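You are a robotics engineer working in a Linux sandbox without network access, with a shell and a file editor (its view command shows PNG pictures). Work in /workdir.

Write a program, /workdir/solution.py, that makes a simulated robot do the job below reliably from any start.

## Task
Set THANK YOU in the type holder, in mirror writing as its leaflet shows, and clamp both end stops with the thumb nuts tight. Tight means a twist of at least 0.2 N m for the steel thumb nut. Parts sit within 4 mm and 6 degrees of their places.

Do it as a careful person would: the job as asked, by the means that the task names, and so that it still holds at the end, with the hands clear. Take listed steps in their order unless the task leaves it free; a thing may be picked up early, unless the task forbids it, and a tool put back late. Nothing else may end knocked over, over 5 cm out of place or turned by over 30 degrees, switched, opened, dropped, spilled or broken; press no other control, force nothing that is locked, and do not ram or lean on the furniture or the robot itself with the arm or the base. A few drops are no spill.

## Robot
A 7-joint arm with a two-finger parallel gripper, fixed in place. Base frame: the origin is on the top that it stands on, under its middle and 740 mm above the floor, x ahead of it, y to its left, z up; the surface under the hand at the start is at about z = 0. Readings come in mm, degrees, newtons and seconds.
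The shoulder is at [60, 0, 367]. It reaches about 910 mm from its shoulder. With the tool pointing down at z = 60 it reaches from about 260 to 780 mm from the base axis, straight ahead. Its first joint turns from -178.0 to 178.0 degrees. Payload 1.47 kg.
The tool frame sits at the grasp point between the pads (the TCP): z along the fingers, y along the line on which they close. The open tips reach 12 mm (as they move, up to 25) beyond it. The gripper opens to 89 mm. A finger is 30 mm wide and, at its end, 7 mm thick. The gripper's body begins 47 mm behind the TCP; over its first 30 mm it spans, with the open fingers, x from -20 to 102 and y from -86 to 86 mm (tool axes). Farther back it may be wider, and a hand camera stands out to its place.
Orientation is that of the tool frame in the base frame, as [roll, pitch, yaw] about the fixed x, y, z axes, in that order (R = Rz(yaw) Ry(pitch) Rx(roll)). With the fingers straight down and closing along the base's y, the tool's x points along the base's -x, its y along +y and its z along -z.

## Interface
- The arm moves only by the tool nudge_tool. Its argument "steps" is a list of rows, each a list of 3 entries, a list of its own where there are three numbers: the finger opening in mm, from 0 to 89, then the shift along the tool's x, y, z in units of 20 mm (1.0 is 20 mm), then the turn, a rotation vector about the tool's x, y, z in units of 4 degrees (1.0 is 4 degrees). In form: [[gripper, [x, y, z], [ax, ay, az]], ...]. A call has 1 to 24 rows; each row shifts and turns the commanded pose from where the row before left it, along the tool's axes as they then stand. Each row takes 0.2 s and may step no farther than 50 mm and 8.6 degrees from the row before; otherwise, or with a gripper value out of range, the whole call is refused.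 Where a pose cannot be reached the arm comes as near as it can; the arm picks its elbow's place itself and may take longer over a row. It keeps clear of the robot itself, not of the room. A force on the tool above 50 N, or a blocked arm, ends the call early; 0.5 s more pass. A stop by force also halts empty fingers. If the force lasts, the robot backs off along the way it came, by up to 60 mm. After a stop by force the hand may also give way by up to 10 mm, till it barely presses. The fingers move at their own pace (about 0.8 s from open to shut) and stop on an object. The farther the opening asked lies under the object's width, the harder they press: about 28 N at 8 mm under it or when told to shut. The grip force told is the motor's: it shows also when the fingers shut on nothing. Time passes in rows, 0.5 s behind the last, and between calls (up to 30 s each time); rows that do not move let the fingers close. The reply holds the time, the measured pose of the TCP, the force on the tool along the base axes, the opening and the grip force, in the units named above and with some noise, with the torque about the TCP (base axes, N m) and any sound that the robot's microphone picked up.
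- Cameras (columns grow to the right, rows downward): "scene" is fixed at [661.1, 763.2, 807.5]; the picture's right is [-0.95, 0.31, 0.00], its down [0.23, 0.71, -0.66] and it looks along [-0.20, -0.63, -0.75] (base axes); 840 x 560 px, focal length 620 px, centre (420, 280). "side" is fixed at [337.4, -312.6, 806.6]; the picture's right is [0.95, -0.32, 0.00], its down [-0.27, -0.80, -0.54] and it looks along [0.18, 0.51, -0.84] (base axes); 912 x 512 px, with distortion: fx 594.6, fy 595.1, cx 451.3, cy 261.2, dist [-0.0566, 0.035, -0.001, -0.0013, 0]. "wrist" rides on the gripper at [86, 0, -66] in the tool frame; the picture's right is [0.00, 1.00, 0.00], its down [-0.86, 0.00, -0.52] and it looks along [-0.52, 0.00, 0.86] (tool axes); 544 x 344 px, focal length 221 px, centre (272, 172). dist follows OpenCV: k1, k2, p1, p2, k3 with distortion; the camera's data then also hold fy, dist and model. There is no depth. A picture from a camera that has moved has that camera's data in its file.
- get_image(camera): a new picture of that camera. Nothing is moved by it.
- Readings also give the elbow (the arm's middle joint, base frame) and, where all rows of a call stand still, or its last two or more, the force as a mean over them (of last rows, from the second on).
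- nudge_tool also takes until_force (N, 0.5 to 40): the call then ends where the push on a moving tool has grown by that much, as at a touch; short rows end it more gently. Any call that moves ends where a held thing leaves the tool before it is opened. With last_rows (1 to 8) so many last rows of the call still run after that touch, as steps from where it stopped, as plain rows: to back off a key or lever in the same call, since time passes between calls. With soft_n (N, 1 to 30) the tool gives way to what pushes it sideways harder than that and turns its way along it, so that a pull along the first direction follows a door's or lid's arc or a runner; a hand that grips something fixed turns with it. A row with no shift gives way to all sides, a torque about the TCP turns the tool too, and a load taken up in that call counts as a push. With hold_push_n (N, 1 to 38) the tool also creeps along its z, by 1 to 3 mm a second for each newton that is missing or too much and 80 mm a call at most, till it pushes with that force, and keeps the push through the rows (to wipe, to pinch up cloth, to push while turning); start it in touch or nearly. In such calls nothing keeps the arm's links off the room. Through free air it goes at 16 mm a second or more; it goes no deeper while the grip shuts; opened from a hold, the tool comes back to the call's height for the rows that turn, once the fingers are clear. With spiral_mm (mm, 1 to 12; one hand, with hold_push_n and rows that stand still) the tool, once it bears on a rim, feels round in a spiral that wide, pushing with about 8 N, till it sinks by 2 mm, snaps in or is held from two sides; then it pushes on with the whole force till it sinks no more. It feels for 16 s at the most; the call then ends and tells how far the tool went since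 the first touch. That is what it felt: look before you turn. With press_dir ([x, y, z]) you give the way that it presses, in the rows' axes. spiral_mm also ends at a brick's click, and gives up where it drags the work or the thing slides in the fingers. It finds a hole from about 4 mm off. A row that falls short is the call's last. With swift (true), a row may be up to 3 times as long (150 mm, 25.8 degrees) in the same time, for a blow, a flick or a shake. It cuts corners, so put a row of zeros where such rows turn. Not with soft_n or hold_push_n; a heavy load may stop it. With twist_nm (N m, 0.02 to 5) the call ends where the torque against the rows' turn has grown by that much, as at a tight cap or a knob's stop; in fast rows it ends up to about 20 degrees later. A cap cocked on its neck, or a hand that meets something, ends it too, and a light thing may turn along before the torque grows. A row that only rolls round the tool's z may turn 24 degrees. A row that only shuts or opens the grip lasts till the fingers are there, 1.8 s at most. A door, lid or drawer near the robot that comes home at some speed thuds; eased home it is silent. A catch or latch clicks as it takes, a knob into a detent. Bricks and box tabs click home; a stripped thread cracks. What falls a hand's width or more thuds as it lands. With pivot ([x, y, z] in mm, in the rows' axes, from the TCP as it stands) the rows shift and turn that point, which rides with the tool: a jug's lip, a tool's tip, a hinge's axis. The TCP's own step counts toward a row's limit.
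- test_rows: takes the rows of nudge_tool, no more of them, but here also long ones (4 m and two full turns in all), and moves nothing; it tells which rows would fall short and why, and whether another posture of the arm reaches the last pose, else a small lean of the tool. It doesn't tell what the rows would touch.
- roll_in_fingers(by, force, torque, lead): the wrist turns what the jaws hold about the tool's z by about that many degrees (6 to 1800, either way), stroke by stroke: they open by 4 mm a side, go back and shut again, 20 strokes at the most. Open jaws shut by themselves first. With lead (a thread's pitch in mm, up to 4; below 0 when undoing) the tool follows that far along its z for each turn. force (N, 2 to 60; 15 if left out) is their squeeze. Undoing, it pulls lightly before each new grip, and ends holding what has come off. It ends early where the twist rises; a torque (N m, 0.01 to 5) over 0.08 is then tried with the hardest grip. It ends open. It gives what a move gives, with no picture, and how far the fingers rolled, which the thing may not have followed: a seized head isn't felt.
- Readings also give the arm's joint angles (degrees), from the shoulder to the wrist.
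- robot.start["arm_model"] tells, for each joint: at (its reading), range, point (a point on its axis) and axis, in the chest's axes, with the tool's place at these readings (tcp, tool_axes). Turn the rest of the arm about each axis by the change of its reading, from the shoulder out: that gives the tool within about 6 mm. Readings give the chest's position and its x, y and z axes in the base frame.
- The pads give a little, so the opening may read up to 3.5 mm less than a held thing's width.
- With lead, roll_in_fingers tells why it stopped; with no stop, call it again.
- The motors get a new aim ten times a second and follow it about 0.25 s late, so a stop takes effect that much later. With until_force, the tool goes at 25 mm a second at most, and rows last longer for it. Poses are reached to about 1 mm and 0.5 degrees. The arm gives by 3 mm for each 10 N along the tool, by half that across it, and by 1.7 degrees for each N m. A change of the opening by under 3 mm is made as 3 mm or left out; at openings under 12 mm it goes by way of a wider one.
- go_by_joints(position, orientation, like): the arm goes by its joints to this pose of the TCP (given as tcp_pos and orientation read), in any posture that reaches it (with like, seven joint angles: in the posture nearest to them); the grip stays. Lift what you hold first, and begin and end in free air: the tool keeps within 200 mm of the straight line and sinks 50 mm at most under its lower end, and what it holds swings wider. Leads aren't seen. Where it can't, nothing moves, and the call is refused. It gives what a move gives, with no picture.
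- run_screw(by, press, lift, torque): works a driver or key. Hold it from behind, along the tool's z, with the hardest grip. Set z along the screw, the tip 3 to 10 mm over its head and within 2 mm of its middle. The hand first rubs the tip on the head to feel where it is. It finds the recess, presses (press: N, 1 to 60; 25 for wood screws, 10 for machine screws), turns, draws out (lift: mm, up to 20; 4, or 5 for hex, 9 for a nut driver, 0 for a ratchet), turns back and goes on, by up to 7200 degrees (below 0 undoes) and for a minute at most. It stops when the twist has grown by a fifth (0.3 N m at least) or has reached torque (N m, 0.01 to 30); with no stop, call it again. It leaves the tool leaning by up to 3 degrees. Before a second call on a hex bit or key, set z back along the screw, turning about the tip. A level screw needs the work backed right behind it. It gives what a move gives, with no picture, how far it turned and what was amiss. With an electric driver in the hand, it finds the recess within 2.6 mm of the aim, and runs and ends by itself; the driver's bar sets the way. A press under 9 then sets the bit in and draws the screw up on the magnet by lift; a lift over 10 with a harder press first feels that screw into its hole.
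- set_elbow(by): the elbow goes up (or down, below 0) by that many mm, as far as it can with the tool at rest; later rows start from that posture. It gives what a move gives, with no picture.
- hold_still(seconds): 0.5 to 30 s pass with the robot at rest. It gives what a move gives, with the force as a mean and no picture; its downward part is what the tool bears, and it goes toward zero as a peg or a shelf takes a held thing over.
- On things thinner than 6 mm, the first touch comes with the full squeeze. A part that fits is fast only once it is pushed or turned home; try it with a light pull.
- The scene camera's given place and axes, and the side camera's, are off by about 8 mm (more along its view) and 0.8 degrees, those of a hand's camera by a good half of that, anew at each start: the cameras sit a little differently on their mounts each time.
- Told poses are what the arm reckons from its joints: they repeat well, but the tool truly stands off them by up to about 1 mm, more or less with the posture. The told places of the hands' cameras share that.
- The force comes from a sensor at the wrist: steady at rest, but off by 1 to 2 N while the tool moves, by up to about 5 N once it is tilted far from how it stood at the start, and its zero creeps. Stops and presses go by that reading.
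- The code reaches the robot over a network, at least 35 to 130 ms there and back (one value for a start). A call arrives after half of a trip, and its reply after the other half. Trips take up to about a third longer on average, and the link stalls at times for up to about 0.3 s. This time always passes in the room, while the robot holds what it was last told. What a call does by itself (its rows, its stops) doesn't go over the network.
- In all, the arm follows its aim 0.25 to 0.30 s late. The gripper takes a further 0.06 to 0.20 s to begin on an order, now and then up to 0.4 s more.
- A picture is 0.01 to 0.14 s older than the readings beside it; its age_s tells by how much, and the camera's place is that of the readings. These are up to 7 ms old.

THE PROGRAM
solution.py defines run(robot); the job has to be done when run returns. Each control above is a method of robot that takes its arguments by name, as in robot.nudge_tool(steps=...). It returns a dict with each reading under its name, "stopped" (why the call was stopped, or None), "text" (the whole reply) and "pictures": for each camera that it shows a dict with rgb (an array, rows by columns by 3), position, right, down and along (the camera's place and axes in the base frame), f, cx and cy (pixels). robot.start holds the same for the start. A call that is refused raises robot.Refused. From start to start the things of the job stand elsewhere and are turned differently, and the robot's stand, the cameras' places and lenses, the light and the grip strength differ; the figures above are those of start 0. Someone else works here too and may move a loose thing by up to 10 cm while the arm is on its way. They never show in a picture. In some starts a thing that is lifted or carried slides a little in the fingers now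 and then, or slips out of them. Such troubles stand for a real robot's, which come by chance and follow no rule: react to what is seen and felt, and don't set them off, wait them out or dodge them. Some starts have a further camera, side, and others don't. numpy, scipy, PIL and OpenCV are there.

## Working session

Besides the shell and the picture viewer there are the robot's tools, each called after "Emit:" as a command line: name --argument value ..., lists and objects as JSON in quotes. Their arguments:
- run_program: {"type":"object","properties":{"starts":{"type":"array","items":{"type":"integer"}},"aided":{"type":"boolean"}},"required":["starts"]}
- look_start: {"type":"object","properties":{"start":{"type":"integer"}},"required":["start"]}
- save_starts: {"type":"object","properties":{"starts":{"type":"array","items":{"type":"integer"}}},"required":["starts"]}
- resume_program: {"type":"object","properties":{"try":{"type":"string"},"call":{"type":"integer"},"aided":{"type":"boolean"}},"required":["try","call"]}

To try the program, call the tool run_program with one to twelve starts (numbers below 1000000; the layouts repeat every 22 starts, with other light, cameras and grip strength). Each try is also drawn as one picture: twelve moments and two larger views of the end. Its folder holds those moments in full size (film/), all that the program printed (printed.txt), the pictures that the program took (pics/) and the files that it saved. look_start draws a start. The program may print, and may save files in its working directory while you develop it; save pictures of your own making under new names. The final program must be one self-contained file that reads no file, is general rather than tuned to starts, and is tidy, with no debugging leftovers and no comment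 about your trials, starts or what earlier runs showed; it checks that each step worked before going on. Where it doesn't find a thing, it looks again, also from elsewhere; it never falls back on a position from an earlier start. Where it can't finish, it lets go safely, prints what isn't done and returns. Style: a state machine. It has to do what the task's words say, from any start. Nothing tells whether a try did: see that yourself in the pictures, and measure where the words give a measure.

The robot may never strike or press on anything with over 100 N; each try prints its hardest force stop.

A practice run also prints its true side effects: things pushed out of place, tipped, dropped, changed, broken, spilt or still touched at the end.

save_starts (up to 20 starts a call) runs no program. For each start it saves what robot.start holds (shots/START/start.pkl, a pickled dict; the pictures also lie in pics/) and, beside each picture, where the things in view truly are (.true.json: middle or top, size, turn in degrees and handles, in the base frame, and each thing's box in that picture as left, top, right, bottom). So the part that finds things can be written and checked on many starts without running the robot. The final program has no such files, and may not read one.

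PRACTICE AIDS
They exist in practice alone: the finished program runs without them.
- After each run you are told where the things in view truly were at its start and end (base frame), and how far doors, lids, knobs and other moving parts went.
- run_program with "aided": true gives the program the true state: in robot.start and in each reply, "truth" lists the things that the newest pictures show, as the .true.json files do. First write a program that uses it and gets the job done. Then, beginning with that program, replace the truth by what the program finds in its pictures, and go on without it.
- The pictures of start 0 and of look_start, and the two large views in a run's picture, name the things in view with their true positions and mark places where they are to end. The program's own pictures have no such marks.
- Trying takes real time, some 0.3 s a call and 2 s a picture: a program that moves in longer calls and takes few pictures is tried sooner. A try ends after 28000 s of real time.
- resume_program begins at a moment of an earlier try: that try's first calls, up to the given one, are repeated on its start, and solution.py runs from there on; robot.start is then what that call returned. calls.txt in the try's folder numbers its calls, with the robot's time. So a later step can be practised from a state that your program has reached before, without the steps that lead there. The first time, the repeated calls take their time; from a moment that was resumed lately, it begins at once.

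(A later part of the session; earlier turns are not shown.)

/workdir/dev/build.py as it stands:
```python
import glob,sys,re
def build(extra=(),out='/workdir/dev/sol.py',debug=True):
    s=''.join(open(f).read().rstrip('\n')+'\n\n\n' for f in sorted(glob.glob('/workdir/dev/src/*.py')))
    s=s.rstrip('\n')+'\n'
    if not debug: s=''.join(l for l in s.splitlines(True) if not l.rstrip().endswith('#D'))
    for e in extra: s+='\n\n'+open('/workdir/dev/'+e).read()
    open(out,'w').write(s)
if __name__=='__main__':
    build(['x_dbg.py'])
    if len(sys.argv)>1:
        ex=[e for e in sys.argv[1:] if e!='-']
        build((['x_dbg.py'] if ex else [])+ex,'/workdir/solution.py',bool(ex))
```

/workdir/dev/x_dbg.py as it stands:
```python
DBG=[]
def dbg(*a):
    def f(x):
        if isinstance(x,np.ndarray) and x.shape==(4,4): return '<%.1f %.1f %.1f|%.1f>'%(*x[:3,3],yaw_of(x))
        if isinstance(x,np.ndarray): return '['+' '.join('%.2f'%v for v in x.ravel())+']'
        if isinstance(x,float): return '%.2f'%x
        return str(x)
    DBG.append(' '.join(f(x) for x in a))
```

```bash
cd /workdir/dev; cat src/70*.py
```

```text
# ---------------------------------------------------------------- grasps and places

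APPROACH = 50
SLIDE = 12  # how far a part can slide down the fingers before it falls
TIP = finger_reach(21)
TILTS = (0, 15, -15, 25, -25, 35, -35, 45, 55)
GRIP_DEPTHS = (8, 5.5, 3.5, 1.5, -0.5, -2.5), (-4.5, -6)  # of the tips past a part's middle: good, and last resort
SWIVELS = (0, 35, -35, 55, -55)  # of the elbow; to the side, it lets the hand point back at the robot
TWO_WAY = ("N", "O", "space")

# A way to take a part: the tool's pose in the part's frame, the opening and the joints for the approach,
# the hand's tilt at which the part stands level on the table again, and whether it can be set so.
Grasp = collections.namedtuple("Grasp", "tool opening joints lean direct")


def approach(pose):
    return [backed_off(pose, by) for by in (APPROACH, 25, 12, 0)]


def setting_grasps(name):
    """Tool poses, in the part's frame, with which it can be set into the holder."""
    width, _, height = SIZES[name]
    if name == "nut":
        return [shift(0, 0, 3 + TIP - height / 2) @ hand_down(heading) for heading in range(0, 360, 30)]
    if name == "stop":
        return [shift(STOP_HOLE - 3, 0, 6.2 + TIP - height / 2) @ hand_down(heading) for heading in (0, 180)]
    # The fingers are wider than a type; they stand out only on the side where the line is still open.
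    grasps = [shift(width / 2 - 16.5, 0, 10.2 + TIP - height / 2) @ hand_down(heading) for heading in (0, 180)]
    return grasps + [turn(Z, 180) @ grasp for grasp in grasps if name in TWO_WAY]


def hover_height(name, place):
    """How far above its place a part is clear of all that is in the holder, even if it slides in the fingers."""
    return CHANNEL_FLOOR + TYPE_HEIGHT + SLIDE + 3 - (place[2, 3] - SIZES[name][2] / 2)


def width_across(name, tool):
    return np.ptp(body(name) @ tool[:3, 1])


def on_table(name, tool, lean):
    """The pose of a part so held, standing on the table at the origin under a hand of this tilt."""
    pose = hand_down(0, lean) @ inverse(tool)
    return shift(-pose[:2, 3], -apply(pose, body(name))[:, 2].min()) @ pose


def release_tilt(lean):
    """The nearest tilt that the table leaves room for; the part tips the rest of the way by itself."""
    return np.clip(lean, min(TILTS), max(TILTS))


def drop_height(name, tool, lean):
    """How far a part so held is still off the table when the fingers come down to it."""
    hand = on_table(name, tool, release_tilt(lean)) @ tool
    return max(0, 1.5 - apply(hand, hand_points(round(width_across(name, tool))))[:, 2].min())


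def held_well(name, tool):
    """True if the pads cover enough of a part; of a round one they must cover the middle."""
    points = 0.3 * body(name, 7) + COLLAR_HEIGHT / 2 * Z if name == "nut" else body(name, 7)
    x, _, z = apply(inverse(tool), points).T
    return ((abs(x) < 15) & (z < TIP)).mean() >= 0.2


def sides(name):
    """The directions, in a part's frame, in which it has a face or a rim."""
    return [*circles(1, 0), Z, -Z] if name == "nut" else [X, -X, Y, -Y, Z, -Z]


def hand_frames(thing):
    """(cost, tool pose at the part's middle in its frame) for all ways in which the fingers might close on it."""
    for axis, skew in itertools.product(sides(thing.name), (0,) if thing.name == "nut" else (0, 15, -15, 28, -28)):
        across = apply(turn(Z, skew), thing.pose[:3, :3] @ axis)
        if abs(across[2]) > 0.65:
            continue
        down = (across[2] * across - Z) / np.sqrt(1 - across[2] ** 2)
        frame = np.eye(4)
        frame[:3, :3] = thing.pose[:3, :3].T @ np.c_[np.cross(across, down), across, down]
        for tilt in TILTS:
            cost = abs(tilt) + 2 * abs(skew) + 100 * abs(across[2]) + max(width_across(thing.name, frame) - 30, 0)
            yield cost, frame @ turn(Y, tilt)


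def leans(name, tool, most_turns):
    """(cost, tilt of the hand) for each face on which a part so held can be put down, so many turns from upright."""
    for up in sides(name):
        x, y, z = up @ tool[:3, :3]
        lean = np.degrees(np.arctan2(x, -z))
        short = abs(lean - release_tilt(lean))
        if abs(y) < 0.25 and short < 22:
            turns = turns_to_right(name, hand_down(0, lean) @ inverse(tool))
            if turns <= most_turns:
                yield 400 * turns + 0.3 * abs(lean) + 3 * short, lean


class Planner:
    def __init__(self, arm, room):
        self.arm, self.room = arm, room

    def seats(self, name, place, tool, holder, obstacles):
        """(pose of the part, joints above it) for each way to set a part so held into its place."""
        spins = (180 * (name in TWO_WAY and tool[0, 3] > 0),)
        for spin in (-yaw_of(tool), 180 - yaw_of(tool)) if name == "nut" else spins:
            seat = place @ turn(Z, spin)
            hand = holder @ seat @ tool
            sweep = range(0, 360, 15) if name == "nut" else ()
            if all(obstacles.hand_clear(hand @ turn(Z, angle), 37) for angle in sweep):
                joints = self.arm.posture([lifted(hand, hover_height(name, place)), hand], obstacles, 32)
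                if joints is not None:
                    yield seat, joints

    def workable(self, holder):
        """True if all the rest can be set with the holder standing so."""
        obstacles = self.room.obstacles([])
        return all(any(any(self.seats(name, place, tool, holder, obstacles)) for tool in setting_grasps(name)[:2])
                   for name, place in self.room.todo()[::-1])

    def reach_for(self, thing, tool, obstacles, lean, direct, swivel=0):
        """The grasp with this tool pose, if the hand can come in to it and shut."""
        width, hand = width_across(thing.name, tool), thing.pose @ tool
        if obstacles.hand_clear(hand, width):
            for play, spare in ((16, 5), (10, 3), (6, 0)):
                if obstacles.hand_clear(hand, width + play + spare):
                    joints = self.arm.posture(approach(hand), obstacles, width + play, swivel)
                    if joints is not None:
                        return Grasp(tool, width + play, joints, lean, direct)
        return None

    def direct_grasps(self, thing, place):
        """Grasps that take the part straight into the holder, best first."""
        obstacles, found = self.room.obstacles(self.room.solids(but=thing.pose)), []
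        for tool in setting_grasps(thing.name) if thing.standing() else ():
            grasp = self.reach_for(thing, tool, obstacles, 0, True)
            seat = grasp and next(self.seats(thing.name, place, tool, self.room.holder, self.room.obstacles([])), None)
            if seat:
                wrists = np.array([grasp.joints[6], seat[1][6]])
                cost = 0.3 * self.arm.effort(grasp.joints) + 4 * np.maximum(abs(wrists) - 120, 0).sum()
                # With the camera on a stop's outer side the holder's end is in the picture.
                found.append((cost - 5 * grasp.opening - 200 * (thing.name == "stop") * tool[0, 0], grasp))
        return [grasp for _, grasp in sorted(found, key=lambda entry: entry[0])]

    def fetching_grasps(self, thing, most_turns=2, swivels=SWIVELS):
        """Any grasps, also with a leaning hand, that can bring the part to a better spot or right it; best first."""
        name, obstacles = thing.name, self.room.obstacles(self.room.solids(but=thing.pose))
        asides = (0, 4, -4, 9, -9) + (18, -18, 26, -26) * (name == "stop")
        options = [(cost + more + 2 * abs(aside), frame @ shift(aside, 0, 0), lean)
                   for cost, frame in hand_frames(thing) for more, lean in leans(name, frame, most_turns)
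                   for aside in asides]
        options.sort(key=lambda entry: entry[0])
        for depths, swivel, (_, frame, lean) in itertools.product(GRIP_DEPTHS, swivels, options):
            for depth in depths:
                tool = frame @ shift(0, 0, depth - TIP)
                if not held_well(name, tool):
                    break
                fingers = apply(thing.pose @ tool, hand_points(round(width_across(name, tool))))
                if drop_height(name, tool, lean) <= 7 * (name == "nut") and obstacles.clear(fingers):
                    grasp = self.reach_for(thing, tool, obstacles, lean, False, swivel)
                    if grasp and grasp.joints[3] > 25 and abs(grasp.joints[6]) < 160:
                        yield grasp
                    break

    def free_spots(self, near, room_around):
        """Points of bare table that are well clear of everything, the nearest first."""
        obstacles = self.room.obstacles()
        spots = grid(np.arange(-200, 750, 25), np.arange(-650, 700, 25), (8,))
        out = norm(spots[:, :2] - SHOULDER, axis=1)
        spots = spots[(out > 280) & (out < 620)]
        around = grid(*[(-room_around, 0, room_around)] * 2, (0,))
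        for spot in spots[np.argsort(norm(spots[:, :2] - near[:2, 3], axis=1))]:
            if obstacles.clear(spot[None], room_around, [PLATE]) and obstacles.clear(spot + around):
                yield spot

    def leads_on(self, thing, place):
        """True if the part can go straight to its place from here, or at least be turned further upright."""
        turns = turns_to_right(thing.name, thing.pose)
        return any(self.fetching_grasps(thing, turns - 1, (0,)) if turns else self.direct_grasps(thing, place))

    def set_downs(self, name, grasp, place=None):
        """(pose of the hand, joints) above spots for the held part; given its place, only spots that lead on to it."""
        obstacles, heading = self.room.obstacles(), yaw_of(self.arm.pose)
        level, released = (on_table(name, grasp.tool, lean) for lean in (grasp.lean, release_tilt(grasp.lean)))
        spots = (itertools.islice(self.free_spots(self.arm.pose, room), 0, 180, 3) for room in (55, 38))
        for spot in itertools.chain(*spots):
            for spin in (0, 30, -30, 60, -60, 90, -90, 135, -135, 180):
                there = flat(*spot[:2], heading + spin)
                hand = lifted(there @ released @ grasp.tool, 3 + drop_height(name, grasp.tool, grasp.lean))
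                joints = self.arm.posture([lifted(hand, 32), *approach(hand)[::-1]], obstacles, self.arm.width + 10)
                if joints is not None and joints[3] < 152 and abs(joints[6]) < 150 and (
                        place is None or self.leads_on(Thing(name, there @ level), place)):
                    yield lifted(hand, 32), joints
                    break

    def pulls(self):
        """(tool pose, its end, joints) to draw the holder by its walls to where it can be worked on; least first."""
        holder, obstacles = self.room.holder, self.room.obstacles(self.room.loose())
        footprint = grid(np.linspace(-1, 1, 23) * HOLDER_SIZE[0] / 2, np.linspace(-1, 1, 6) * HOLDER_SIZE[1] / 2, (9,))
        changes = grid(np.arange(-80, 81, 8), np.arange(-80, 81, 8), np.arange(-25, 26, 5))
        # The fingers can turn the holder only while it slides.
        changes = changes[norm(changes[:, :2], axis=1) > np.maximum(3 * abs(changes[:, 2]), 10)]
        grips = [shift(x, 0, 15) @ hand_down(heading, tilt) @ shift(0, 0, -TIP + abs(tilt) / -4)
                 for tilt in (0, 15, -15) for x in (0, 30, -30, 58, -58) for heading in (0, 180)]
        for change in sorted(changes, key=lambda change: norm(change * (1, 1, 1.5))):
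            stages = [holder @ flat(*change * share) for share in (0.5, 1)]
            sways = (shift(x, y, 0) @ stages[1] for x, y in ((0, 0), (4, 4), (4, -4), (-4, 4), (-4, -4)))
            if all(obstacles.clear(apply(stage, footprint), 2) for stage in stages) and all(map(self.workable, sways)):
                for grip in grips:
                    joints = self.arm.posture(approach(holder @ grip) + [stages[1] @ grip], obstacles, 46)
                    if joints is not None and abs(joints[6]) < 140:
                        yield holder @ grip, stages[1] @ grip, joints
                        break
```

```bash
cd /workdir/dev; sed -n 1,420p src/80*.py
```

```text
# ---------------------------------------------------------------- the job

SETBACKS_PER_PART, SETBACKS_IN_ALL = 20, 120
AROUND = range(0, 360, 30)
STROKE = 216


class Job:
    """The state machine: each state is a method that returns the next one."""

    def __init__(self, robot):
        self.arm, self.room = Arm(robot), Room()
        self.planner = Planner(self.arm, self.room)
        self.troubles = []      # all that has not worked at once
        self.setbacks = 0       # how often that was since the last part was set
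        self.misses = 0         # grasps of this part that came to nothing
        self.doubt = False      # whether what has been set needs looking over
        self.measured = False   # whether the holder has been measured anew for the part in the hand
        self.overviews = []     # pictures that have not yet been gone through for loose things
        self.thing = None       # the part that is being fetched or sought
        self.leads = []         # points at which it may lie
        self.traces = {}        # where parts went missing
        self.sought = set()     # parts for which the whole table has been searched
        self.grasp = None
        self.as_gripped = None  # a picture of it in the fingers, and its pixels
        self.seat = None        # its pose to be in the holder's frame

    def run(self):
        state = self.survey
        while state is not None:
            dbg(state.__name__, self.thing and self.thing.name, self.arm.pose)  #D
            globals().get('STATE', [0])[0] = f"{state.__name__} {self.thing and self.thing.name}"  #D
            try:
                state = state()
            except Slipped:
                state = self.lost
            except (Stuck, self.arm.robot.Refused) as reason:
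                state = self.give_up(reason)
        for trouble, count in collections.Counter(self.troubles).items():
            print(f"On the way: {trouble} ({count}x).")

    # ------------------------------------------------------------ helpers

    def setback(self, reason, state):
        """Counts something that didn't work, and goes on with the state that mends it."""
        dbg('!', len(self.room.built), reason)  #D
        self.setbacks += 1
        self.troubles.append(reason)
        if self.setbacks > SETBACKS_PER_PART or len(self.troubles) > SETBACKS_IN_ALL:
            raise Stuck(reason)
        return state

    def place(self):
        return next(place for name, place in self.room.todo() if name == self.thing.name)

    def go(self, options):
        """Goes to the first of these (pose, joints) that there is a way to."""
        obstacles = self.room.obstacles()
        if not obstacles.hand_clear(self.arm.pose, self.arm.width):
            self.arm.slide(backed_off(self.arm.aim, 40))
        return any(self.arm.travel(pose, joints, obstacles) for pose, joints in itertools.islice(options, 6))

    def views_of(self, target, distance, *sides, slant=15):
        """A picture of a point from each of these ranges of headings that the hand can get to."""
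        obstacles, views = self.room.obstacles(), []
        for headings in sides:
            if any(self.go(self.arm.viewpoints(target, distance + more, slant, obstacles, headings))
                   for more in (0, 35, 70, 110)):
                views.append(self.arm.look())
        return views

    def views_round(self, target, distance, count, slant=15):
        first = yaw_of(self.arm.pose) + 25 * self.setbacks
        sides = (first + 360 * i / count + np.array([0, 25, -25, 50, -50]) for i in range(count))
        return self.views_of(target, distance, *sides, slant=slant)

    def sweep(self):
        """Pictures of the whole work place from high up; each sweep is taken from other places."""
        ahead = apply(self.room.leaflet, 96 * X)[:2] - SHOULDER
        bearings = np.degrees(np.arctan2(ahead[1], ahead[0])) + np.linspace(-62, 62, 5)
        radius = (420, 480, 360)[self.setbacks % 3]
        views = []
        for index in sorted(range(5), reverse=self.arm.joints[0] > bearings[2]):
            poses = [shift(SHOULDER, 0) @ turn(Z, np.clip(bearings[index], -limit, limit)) @ shift(radius, 0, 330)
                     @ hand_down(-90 if index > 2 else 90, 18) for limit in (112, 100, 88)]
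            if self.go(self.arm.reachable(poses, self.room.obstacles())):
                views.append(self.arm.look())
        return views

    def views_of_holder(self):
        """A picture of the holder from each of its long sides."""
        holder, views = self.room.holder, []
        for side in yaw_of(holder) + np.array([90, 270]):
            views += (self.views_of(apply(holder, 30 * Z), 200, side + np.array([0, 20, -20]))
                      or self.views_of(apply(holder, 30 * Z), 250, side + np.array([45, -45, 70, -70])))
        return views

    def measure_holder(self):
        """Finds the holder anew after it has moved; False if it wasn't found."""
        views = self.views_round(self.room.holder[:3, 3], 300, 3)
        holder, score = find_holder(views, near=self.room.holder, reach=120) if views else (None, 0)
        dbg('  holder about', holder, score)  #D
        holder = fit_holder(views, holder, (16, 8, 3)) if score > 0.3 else None
        if holder is not None:
            self.room.holder = holder
            closer = fit_holder(self.views_of_holder(), holder)
            self.room.holder = holder if closer is None else closer
        dbg('  holder anew', holder, self.room.holder)  #D
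        return holder is not None

    def seen_in_place(self, views, name, place):
        """True if the part shows in its place; where the pictures at hand don't show it, more are added."""
        if not self.room.shows(views, name, place):
            views += self.views_round((self.room.holder @ place)[:3, 3], 160, 2)
        return self.room.shows(views, name, place)

    def tool_at(self, x=0.0, y=0.0, z=0.0):
        """The tool's pose for the held part standing so far off its place, along the axes of that place."""
        place = self.place()
        return self.room.holder @ place @ shift(x, y, z) @ inverse(place) @ self.seat @ self.grasp.tool

    def nut_grip(self):
        """The tool's pose, at its present heading, for turning the nut on its stud."""
        place = self.room.holder @ self.place()
        return shift(lifted(place @ setting_grasps("nut")[0], 1.5)[:3, 3]) @ hand_down(yaw_of(self.arm.pose))

    def off_place(self):
        """How far the held part is from its place, along the axes of that place."""
        return (inverse(self.room.holder @ self.place()) @ self.arm.pose @ inverse(self.grasp.tool))[:3, 3]

    def lower(self, seated):
        """Lowers the held part, feeling past what it catches on; True if it comes within `seated` of its place."""
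        start = self.off_place()
        for attempt, force in enumerate((4, 10, 6, 6, 6)):
            if attempt > 1:
                self.arm.feel_in()
                dbg('! felt', self.thing.name, self.off_place(), self.arm.stopped)  #D
            self.arm.slide(lifted(self.arm.aim, -self.off_place()[2] - 2 - force / 4), 1.2, until_force=force)
            dbg('  down', self.off_place(), self.arm.force)  #D
            if norm((self.off_place() - start)[:2]) > 6:
                break
            if self.off_place()[2] < seated:
                return True
        return False

    def let_go(self):
        self.arm.load = None
        self.arm.grip(self.arm.width + 10)
        self.arm.slide(backed_off(self.arm.aim, APPROACH))

    # ------------------------------------------------------------ getting to know the table

    def survey(self):
        self.arm.slide(lifted(self.arm.aim, max(0, 330 - self.arm.pose[2, 3])), 40)
        self.arm.grip(37)
        scene = View(self.arm.robot.get_image(camera="scene")["pictures"]["scene"])
        self.room.holder = None
        self.room.leaflet, score = find_leaflet([scene])
        dbg('  leaflet', self.room.leaflet, score)  #D
        if score < 0.5:
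            self.arm.slide(turn(Z, -20 * np.sign(self.arm.pose[1, 3])) @ self.arm.aim)
            return self.setback("the leaflet was not found", self.survey)
        self.overviews = self.sweep()
        holder, score = find_holder(self.overviews, self.room.leaflet) if self.overviews else (None, 0)
        dbg('  holder', holder, score, len(self.overviews))  #D
        if score < 0.3:
            return self.setback("the holder was not found", self.survey)
        self.room.holder = holder
        return self.calibrate

    def calibrate(self):
        """Measures the holder, and with it how the hand's camera sits."""
        holder, views = self.room.holder, []
        for x, y, heading, distance in ((70, 0, 90, 230), (0, 60, 0, 200), (-70, 0, 270, 230), (0, -60, 180, 200)):
            headings = yaw_of(holder) + heading + np.array([0, 25, -25])
            views += self.views_of(apply(holder, (x, y, 12)), distance + 15 * self.setbacks, headings)
        mount, holder, error = calibrate(views, self.overviews, holder) if len(views) > 2 else (None, None, np.inf)
        dbg('  calibrated', mount, holder, error, len(views))  #D
        if error > 0.8:
            return self.setback("the holder could not be measured", self.survey)
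        self.arm.mount, self.room.holder = mount, holder
        self.room.leaflet = find_leaflet(self.overviews, self.room.leaflet)[0]
        self.room.lid = find_lid(self.overviews + views)
        self.room.map_clutter(self.overviews + views)
        self.overviews += views
        return self.inspect

    def inspect(self):
        """Looks from close by at the next thing that isn't known yet."""
        while self.overviews:
            self.room.notice(self.overviews.pop(0))
        unknown = [thing for thing in self.room.things if thing.name is None and thing.looks < 3]
        if not unknown:
            dbg('  things', *[f"{t.name}{t.pose[:2, 3].round().astype(int).tolist()}" for t in self.room.things])  #D
            return self.choose
        thing = min(unknown, key=lambda thing: gap(thing.pose, self.arm.pose))
        headings = yaw_of(self.arm.pose) + np.arange(90, 271, 30) if thing.looks else AROUND
        thing.looks += 1
        dbg('  look at', thing.pose, thing.looks)  #D
        self.overviews = self.views_of(thing.pose[:3, 3], 190 - 20 * thing.looks, headings)
        return self.inspect

    def make_room(self):
        """Draws the holder a little way, to where the hand can work on all of it."""
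        self.arm.grip(46)
        for start, end, joints in itertools.islice(self.planner.pulls(), 4):
            if self.go([(backed_off(start, APPROACH), joints)]):
                break
        else:
            raise Stuck("the holder stands where the hand cannot work on it")
        dbg('  pull', start, end)  #D
        if self.arm.slide(start, 4, until_force=8):
            self.arm.grip(0)
            self.arm.slide(end, 2)
            for _ in range(2):
                self.arm.slide(shift((end - self.arm.pose)[:2, 3], 0) @ self.arm.aim, 2)
            dbg('  pulled', self.arm.width, self.arm.pose, self.arm.force)  #D
            self.arm.slide(self.arm.pose, 2)
            self.arm.grip(46)
        self.arm.slide(backed_off(self.arm.aim, APPROACH))
        self.arm.grip(37)
        self.measure_holder()
        return self.setback("the holder stands in the way of the hand", self.choose)

    # ------------------------------------------------------------ finding a part again

    def lost(self):
        self.arm.grip(37)
        self.arm.slide(backed_off(self.arm.aim, 30))
        self.thing.pose = self.arm.pose @ inverse(self.grasp.tool)
        self.doubt = True
        return self.setback(f"the {self.thing.name} slipped out of the fingers", self.search)

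    def seek(self, name):
        """Begins the search of the whole table for a part."""
        self.sought.add(name)
        self.thing = Thing(name, self.traces.get(name, self.room.holder))
        self.thing.looks = 1
        return self.search

    def search(self):
        """Looks for a part round where it last was, and then all over the table."""
        name, near = self.thing.name, self.thing.pose[:3, 3] * (1, 1, 0)
        self.room.strike(self.thing)
        self.traces.setdefault(name, self.thing.pose)
        self.overviews = self.views_round(near, 280, 2)
        for view in self.overviews:
            self.room.forget_gone(view)
        self.leads = self.room.find_strays(self.overviews, name, near, 200)
        if not self.leads or self.thing.looks:
            self.overviews += self.sweep()
            self.room.map_clutter(self.overviews)
            self.leads = self.room.find_strays(self.overviews, name, near, 200)
            self.leads += [lead for lead in self.room.find_strays(self.overviews, name, near, 550, berth=5)
                           if abs(lead - near).max() > 195]
            # The robot's plate hides what has rolled under it from above.
            under = np.r_[np.clip(near, PLATE_POINTS.min(0) + 25, PLATE_POINTS.max(0) - 25)[:2], 0]
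            if norm(under - near) < 220:
                self.leads[:0] = self.room.find_strays(self.views_round(under, 220, 4, slant=50), name, under, 90)
        if name == "nut" and (self.thing.looks or self.room.over_holder(self.thing.pose)):
            # Steel doesn't stand out on the holder, so there it is sought by its shape alone.
            stud = self.room.holder @ self.place()
            self.leads += list(apply(stud, [(0, 0, 5), (-24, 0, 5), (-8, 24, -8), (-8, -24, -8)]))
        return self.examine

    def examine(self):
        """Looks from all sides at the next lead, to see if it is the part and how it lies."""
        name = self.thing.name
        if not self.leads:
            return self.setback(f"the {name} was not found", self.inspect)
        lead = self.leads.pop(0)
        views = self.views_round(lead, 140, 3, slant=40)
        if views and any(not clear_of(lead[None], [block(pose, SIZES[lid], 50)]) for lid, pose in self.room.lids()):
            self.room.lid = find_lid(views, self.room.lid)
        for spot in self.room.find_strays(views, name, lead, 40)[:1] + [lead]:
            found, pose = self.room.examine(views, name, spot)
            if found is None:
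                continue
            if found == "nut" and gap(pose, self.room.holder @ self.place()) < 3 and abs(pose[2, 2]) > 0.97:
                return self.return_to_nut
            self.room.enter(found, pose)
            return self.inspect if found == name else self.examine
        return self.examine

    # ------------------------------------------------------------ fetching a part

    def choose(self):
        """Picks what is to be done next."""
        needed = [name for name, _ in self.room.todo()]
        for name in self.room.missing():
            if name in BRASS and name not in self.sought:
                return self.seek(name)
        in_the_way = [thing for thing in self.room.things if thing.name in needed and self.room.over_holder(thing.pose)]
        if in_the_way:
            # The highest first, and of those in the channel the last of the line.
            frame = inverse(self.room.holder)
            self.thing = max(in_the_way, key=lambda thing: apply(frame, thing.pose[:3, 3]) @ (-1, 0, 30))
            return self.approach
        known = [thing for thing in self.room.things if [thing.name] == needed[:1]]
        if needed and not known:
            return self.seek(needed[0])
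        if self.doubt:
            return self.review
        if not needed:
            return self.finish
        if not self.planner.workable(self.room.holder):
            return self.make_room
        self.thing = min(known, key=lambda thing: (thing.standing(), gap(thing.pose, self.arm.pose)))
        return self.approach

    def approach(self):
        """Brings the open hand before the part and, unless that is hidden from there, measures where it is now."""
        thing, passed_over = self.thing, self.misses // 2
        direct = self.planner.direct_grasps(thing, self.place()) if thing.name == self.room.todo()[0][0] else []
        grasps = itertools.chain(direct, self.planner.fetching_grasps(thing))
        for self.grasp in itertools.islice(grasps, passed_over, passed_over + 15):
            hand = thing.pose @ self.grasp.tool
            if abs(self.grasp.opening - self.arm.opening) > 1:
                self.arm.grip(self.grasp.opening)
            if self.go([(backed_off(hand, APPROACH), self.grasp.joints)]) and self.arm.can_slide(hand):
                break
        else:
            self.misses = 0
            return self.setback(f"the {thing.name} cannot be reached", self.free_up)
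        view, before = self.arm.look(), thing.pose
        if not in_sight(view.place, before[:3, 3]):
            return self.take
        score, pose = self.room.measure(view, thing.name, before)
        dbg('  measured', score, inverse(before) @ pose, self.grasp.direct, self.grasp.opening, self.grasp.lean)  #D
        if score > (GOOD_FIT[thing.name] if thing.standing() else FAIR_FIT):
            self.misses += 1
            return self.setback(f"the {thing.name} is no longer where it was seen", self.search)
        thing.pose = pose
        if gap(before, pose) > 3 or norm(turn_between(before, pose)) > 6:
            self.misses += 1
            return self.setback(f"the {thing.name} has moved", self.approach)
        return self.take

    def free_up(self):
        """Looks at what hems a part in; a neighbour that is needed anyway may be put aside."""
        near = self.room.neighbours(self.thing)
        views = near and self.views_round(self.thing.pose[:3, 3], 150, 3, slant=30)
        if not views:
            return self.search
        for other in near:
            self.room.remeasure(views, other)
        movable = [other for other in self.room.neighbours(self.thing)
                   if other.name in dict(self.room.todo()) and any(self.planner.fetching_grasps(other))]
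        if not movable or any(self.planner.fetching_grasps(self.thing)):
            return self.search
        self.thing = movable[0]
        return self.approach

    def miss(self, reason, state):
        """Lets go of a grasp that came to nothing."""
        self.misses += 1
        self.arm.grip(self.grasp.opening)
        self.arm.slide(backed_off(self.thing.pose @ self.grasp.tool, APPROACH))
        return self.setback(reason, state)

    def take(self):
        """Grips the part, measures how it sits in the fingers, and lifts it."""
        name, hand = self.thing.name, self.thing.pose @ self.grasp.tool
        self.arm.slide(backed_off(hand, 30))
        if not self.arm.slide(hand, 4, until_force=6):
            return self.miss(f"the fingers met something beside the {name}", self.free_up)
        self.arm.grip(0)
        if self.arm.width < 10:
            return self.miss(f"the fingers shut on nothing in place of the {name}", self.search)
        tool = self.grasp.tool @ shift(0, 0, (inverse(hand) @ self.arm.pose)[2, 3])
        if self.grasp.direct:
            view, held = self.arm.look(), self.arm.pose @ inverse(tool)
            patch = Patch(view, view.mask(apply(held, body(name)), 4), self.room.solids(but=self.thing.pose))
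            score, pose = fit([patch], name, lambda v: self.arm.pose @ shift(v[0], v[1], 0) @ inverse(tool), 2)
            thinner = width_across(name, tool) - self.arm.width
            dbg('  gripped', thinner, score, (inverse(self.arm.pose) @ pose)[:3, 3] - inverse(tool)[:3, 3])  #D
            if name == "nut" and score > GOOD_FIT[name]:
                # Bright steel mirrors the table; the grip's width has to tell.
                score, pose = 0, held
            if abs(thinner) > 2.5 or gap(held, pose) > 2.5 or score > FAIR_FIT:
                return self.miss(f"the {name} does not sit right in the fingers", self.approach)
            tool = inverse(pose) @ self.arm.pose
            self.as_gripped = view, view.mask(apply(pose, body(name)), 1)
        self.grasp = self.grasp._replace(tool=tool)
        self.room.strike(self.thing)
        self.traces.pop(name, None)
        self.misses, self.measured = 0, False
        self.arm.load = np.vstack([apply(inverse(tool), body(name)) + slid * Z for slid in (0, SLIDE)])
        rise = np.vstack([apply(lifted(hand, by), points) for by in (15, 30, 45)
                          for points in (hand_points(round(self.arm.width)), self.arm.load)])
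        self.arm.slide(lifted(hand, 45) if clear_of(rise, [PLATE, CORNER]) else backed_off(hand, APPROACH), 12)
        return self.carry if self.grasp.direct else self.setback(f"the {name} lies awkwardly", self.set_down)

    def set_down(self):
        """Puts the held part on a free spot, from where it can be taken with a better grasp."""
        choices = (self.planner.set_downs(self.thing.name, self.grasp, place) for place in (self.place(), None))
        if not any(map(self.go, choices)):
            raise Stuck(f"there is no free spot for the {self.thing.name}")
        self.arm.slide(lifted(self.arm.aim, -40), 2, until_force=3)
        self.thing.pose = self.arm.pose @ inverse(self.grasp.tool)
        dbg('  put', self.thing.pose, self.thing.pose[2, :3])  #D
        self.let_go()
        self.leads = [self.thing.pose[:3, 3]]
        return self.examine

    # ------------------------------------------------------------ setting it

    def carry(self):
        """Brings the part above its place, and checks both."""
        name, place = self.thing.name, self.place()
        planned = min(setting_grasps(name), key=lambda tool: norm(tool - self.grasp.tool))
        seats = self.planner.seats(name, place, planned, self.room.holder, self.room.obstacles([]))
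        for self.seat, joints in sorted(seats, key=lambda seat: abs(seat[1][6])):
            if self.go([(self.tool_at(z=hover_height(name, place)), joints)]):
                break
        else:
            return self.setback(f"there is no way to the place of the {name}", self.set_down)
        view = self.arm.look()
        if has_slid(*self.as_gripped, view):
            return self.setback(f"the {name} has slid in the fingers", self.set_down)
```

```bash
cd /workdir/dev; sed -n 421,800p src/80*.py
```

```text
        view.usable &= ~view.mask(apply(self.arm.pose, self.arm.load), 4)
        holder = fit_holder([view], self.room.holder)
        dbg('  holder', None if holder is None else inverse(self.room.holder) @ holder)  #D
        if holder is not None and gap(holder, self.room.holder) < 3:
            self.room.holder = holder
        elif not self.measured:
            self.measured = self.measure_holder()
            return self.setback("the holder is not where it was", self.carry)
        return {"stop": self.insert_stop, "nut": self.insert_nut}.get(name, self.insert_type)

    def withdraw(self):
        """Takes a part that doesn't go in out again, to grip it anew."""
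        self.arm.slide(lifted(self.arm.aim, hover_height(self.thing.name, self.place()) - self.off_place()[2]), 5)
        self.doubt = True
        return self.setback(f"the {self.thing.name} does not go into its place", self.set_down)

    def insert_type(self):
        """Lowers a type into the channel a little short of the line, then slides it up to its neighbour."""
        self.arm.slide(self.tool_at(x=-4, z=30))
        self.arm.slide(self.tool_at(x=-4, z=14), 6)
        if not self.lower(3):
            return self.withdraw
        _, y, z = self.off_place()
        self.arm.slide(self.tool_at(0.3, y, z + 0.3), 1)
        dbg('  slid', self.off_place(), self.arm.force)  #D
        self.let_go()
        return self.check

    def insert_stop(self):
        """Brings a stop up to the end of the line, then lowers it over its stud."""
        self.arm.slide(self.tool_at(x=3, z=38))
        self.arm.slide(self.tool_at(x=3, z=28), 4)
        self.arm.slide(self.tool_at(z=28), 1.5)
        if not self.lower(2):
            return self.withdraw
        self.let_go()
        return self.check

    def insert_nut(self):
        self.arm.slide(self.tool_at(z=15), 4)
        if not self.lower(8):
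            return self.withdraw
        self.arm.load = None
        return self.run_down

    def return_to_nut(self):
        """Goes to a nut that sits on its stud already."""
        self.arm.grip(36)
        above, obstacles = lifted(self.nut_grip(), 30), self.room.obstacles()
        poses = (above @ turn(Z, angle) for angle in (0, 180))
        if not self.go(self.arm.reachable(poses, obstacles)):
            raise Stuck("there is no way to a nut on its stud")
        if not self.arm.slide(self.nut_grip(), 3, until_force=6):
            self.arm.slide(lifted(self.arm.aim, APPROACH))
            return self.setback("the fingers met something beside a nut", self.search)
        return self.run_down

    def regrip_nut(self):
        """Opens, turns the hand back and shuts on the nut again; gives the twist that the grip alone makes."""
        self.arm.grip(36)
        self.arm.roll(-self.arm.joints[6] - STROKE / 2)
        self.arm.aim = self.arm.pose
        self.arm.slide(self.nut_grip(), 5)
        zero = self.arm.twist
        self.arm.grip(0)
        return self.arm.twist - zero

    def run_down(self):
        """Turns the nut down its thread, stroke by stroke, until it bears on the stop."""
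        for _ in range(18):
            self.regrip_nut()
            if not self.arm.roll(STROKE, sink=0.1, twist_nm=0.12):
                dbg('  strokes', _ + 1)  #D
                return self.tighten
        self.let_go()
        return self.setback("a nut does not take its thread", self.search)

    def tighten(self):
        """Twists the nut slowly until the wrist has twice felt well over 0.2 N m, then feels how high it stands."""
        felt = 0
        for twist in (0.4, 0.4, 0.33, 0.33, 0.29, 0.29, 0.26, 0.26, 0.23, 0.23, 0.23):
            if felt < 2:
                more = max(twist - self.regrip_nut(), 0.1)
                start = self.arm.joints[6]  #D
                felt += not self.arm.roll(48, 4, twist_nm=more) and "torque" in self.arm.stopped
                dbg('  proof', twist, felt, self.arm.joints[6] - start, more)  #D
        self.arm.grip(36)
        self.arm.slide(lifted(self.arm.aim, 16))
        self.arm.grip(13)
        self.arm.slide(lifted(self.arm.aim, -10), 1.2, until_force=3)
        height = self.arm.pose[2, 3] - finger_reach(13) - self.place()[2, 3] - SIZES["nut"][2] / 2
        dbg('  height', height)  #D
        self.arm.slide(lifted(self.arm.aim, 8))
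        if not felt or height > 3:
            return self.setback("a nut does not come tight", self.run_down)
        self.arm.grip(37)
        self.arm.slide(lifted(self.arm.aim, 35))
        return self.check

    # ------------------------------------------------------------ checking

    def check(self):
        """Makes sure from a picture that the part sits in its place."""
        name, views, built = self.thing.name, [self.arm.look()], self.room.built
        self.thing.pose = self.room.holder @ self.place()
        if not self.seen_in_place(views, name, self.place()):
            self.doubt = True
            return self.setback(f"the {name} is not seen in its place", self.search)
        neighbour_gone = name in BRASS and not all(self.room.shows(views, *part) for part in built[-1:])
        built.append((name, self.place()))
        self.setbacks = 0
        self.doubt |= neighbour_gone or name == "U" or not self.room.todo()
        return self.choose

    def review(self):
        """Looks over all that is set; what is out of place is to be done again, with all that came after it."""
        self.doubt, built = False, self.room.built
        if not built:
            return self.choose
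        views = self.views_of_holder()
        holder = fit_holder(views, self.room.holder)
        if holder is None or gap(holder, self.room.holder) > 2:
            self.measure_holder()
        seen = [self.seen_in_place(views, *part) for part in built]
        dbg('  review', len(views), seen)  #D
        if all(seen):
            return self.choose
        good = seen.index(False)
        self.room.built, reason = built[:good], f"the {built[good][0]} has left its place"
        if built[-1][0] == "nut":
            raise Stuck(reason)
        for name, place in built[good:]:
            offset = self.room.offset_of(views, name, place)
            if offset is not None:
                self.room.enter(name, self.room.holder @ place @ shift(offset, 0, 0))
        self.setbacks, self.sought = 0, set()
        return self.setback(reason, self.choose)

    def finish(self):
        print("THANK YOU is set and both end stops are clamped.")

    def give_up(self, reason):
        """Puts down what the hand holds, draws it clear and tells what is left."""
        dbg('! GIVE UP', reason)  #D
        with contextlib.suppress(Stuck, Slipped, self.arm.robot.Refused):
            if self.arm.load is not None:
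                self.go(self.planner.set_downs(self.thing.name, self.grasp))
                self.arm.slide(lifted(self.arm.aim, -self.arm.pose[2, 3]), 3, until_force=3)
            self.let_go()
        print(f"Not done: {', '.join(name for name, _ in self.room.todo())}; {reason}.")


def run(robot):
    Job(robot).run()
```

```bash
cd /workdir; python3 dev/build.py x_tap.py; tail -30 solution.py; cp -r dev/src dev/src_bak_067
```

```text
import pickle,traceback,time
LOG=[]; SEEN=set()
class Tap:
    def __init__(s,r): s.r=r; s.start=r.start; s.Refused=r.Refused; s.last=r.start; s.n=0; s.job=None
    def __getattr__(s,n):
        def f(**k):
            s.n+=1
            try: r=getattr(s.r,n)(**k)
            except s.r.Refused as e: dbg('  REFUSED',n,str(e)[:150]); raise
            if n=='test_rows' and 'short' in r['text']: dbg('! WOULD',r['text'][:120])
            if n=='get_image':
                p=dict(r['pictures'][k['camera']]); p['png']=cv2.imencode('.png',p.pop('rgb'))[1]
                LOG.append(dict(pic=p,truth=r.get('truth'),tag=STATE[0],cam=k['camera'],mount=s.job.arm.mount.copy(),holder=s.job.room.holder,grasp=s.job.grasp and s.job.grasp.tool,things=[(t.name,t.pose) for t in s.job.room.things],built=len(s.job.room.built),leaflet=s.job.room.leaflet,
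                    st={a:b for a,b in s.last.items() if a not in('pictures','truth','arm_model')}))
                dbg('  pic',len(LOG)-1,'call',s.n)
            elif 'tcp_pos' in r:
                s.last=r
                if r['stopped']: dbg('  stopped',n,r['stopped'][:62],r['tcp_pos'],r['wrist_force'])
                if 'out of reach' in r['text']: dbg('! SHORT',STATE[0],[l[48:] for l in r['text'].split('\n') if 'out of reach' in l])
                if 'hear' in r['text'] or 'sound' in r['text']: dbg('  SOUND',[l for l in r['text'].split('\n') if 'hear' in l or 'sound' in l])
            return r
        return f
STATE=['']
def run(robot):
    tap=Tap(robot); job=tap.job=Job(tap)
    try: job.run()
    except Exception: traceback.print_exc(); dbg(traceback.format_exc())
    dbg('END clock',tap.last['clock'],'calls',tap.n,'pics',len(LOG),'cpu',time.process_time())
    pickle.dump(LOG,open('log.pkl','wb')); pickle.dump(dict(start={k:v for k,v in robot.start.items() if k!='pictures'},last={k:v for k,v in tap.last.items() if k!='pictures'}),open('end.pkl','wb')); open('dbg.txt','w').write('\n'.join(DBG)+'\n')
    print('; '.join(l[2:40].replace('the ','') for l in DBG if l.startswith('!') and not l.startswith(('! felt','! exam')) and 'awkw' not in l)[-300:])
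```

Emit:
run_program --starts '[188]' --aided true

```text
start 188: the program ran to its end; ended at 795 s after 549 calls; force stops 0; side effects: none; picture: runs/067_start188/film.png
truly, at the start (base frame, mm): type holder middle [240.0, 300.0, 19.0], turned -90.0 degrees; letter t type middle [99.0, 537.0, 12.0], turned 74.0 degrees; letter h type middle [384.0, 248.0, 12.0], turned -131.0 degrees; letter a type middle [338.0, 528.0, 12.0], turned -50.0 degrees; letter n type middle [346.0, -69.0, 12.0], turned -74.0 degrees; letter k type middle [111.0, 662.0, 12.0], turned 119.0 degrees; brass space middle [525.0, 89.0, 10.0], turned -46.0 degrees; letter y type middle [101.0, 585.0, 12.0], turned 66.0 degrees; letter o type middle [331.0, 6.0, 12.0], turned -57.0 degrees; letter u type middle [72.0, 453.0, 12.0], turned -56.0 degrees; black end stop middle [394.0, 335.0, 8.0], turned -138.0 degrees; black end stop middle [325.0, 302.0, 8.0], turned 45.0 degrees; steel thumb nut middle [423.0, 397.0, 7.0], turned -78.0 degrees; steel thumb nut middle [135.0, 252.0, 7.0], turned 137.0 degrees; type leaflet middle [564.0, 374.0, 133.0], turned -87.0 degrees; stamped proof lid middle [590.0, -70.0, 13.0], turned -96.0 degrees
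truly, at the end (base frame, mm): type holder middle [240.0, 300.0, 19.0], turned -90.0 degrees; letter t type middle [240.0, 367.0, 32.0], turned 90.0 degrees; letter h type middle [240.0, 351.0, 32.0], turned 90.0 degrees; letter a type middle [240.0, 333.0, 32.0], turned 90.0 degrees; letter n type middle [240.0, 316.0, 32.0], turned 90.0 degrees; letter k type middle [240.0, 299.0, 32.0], turned 90.0 degrees; brass space middle [240.0, 283.0, 30.0], turned 90.0 degrees; letter y type middle [240.0, 268.0, 32.0], turned 90.0 degrees; letter o type middle [240.0, 250.0, 32.0], turned 90.0 degrees; letter u type middle [240.0, 232.0, 32.0], turned 90.0 degrees; black end stop middle [240.0, 197.0, 19.0], turned -90.0 degrees; black end stop middle [240.0, 403.0, 19.0], turned 90.0 degrees; steel thumb nut middle [240.0, 185.0, 33.0], turned -147.0 degrees; steel thumb nut middle [240.0, 415.0, 33.0], turned 158.0 degrees; letter v type middle [200.0, 40.0, 12.0], turned -90.0 degrees; letter e type middle [270.0, 565.0, 12.0], turned -87.0 degrees
THANK YOU is set and both end stops are clamped.
On the way: the fingers shut on nothing in place of the H (1x).
On the way: the A has slid in the fingers (2x).
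On the way: the nut lies awkwardly (1x).
1 fingers shut on nothing in place; 2 A has slid in fingers; 2 A has slid in fingers
```

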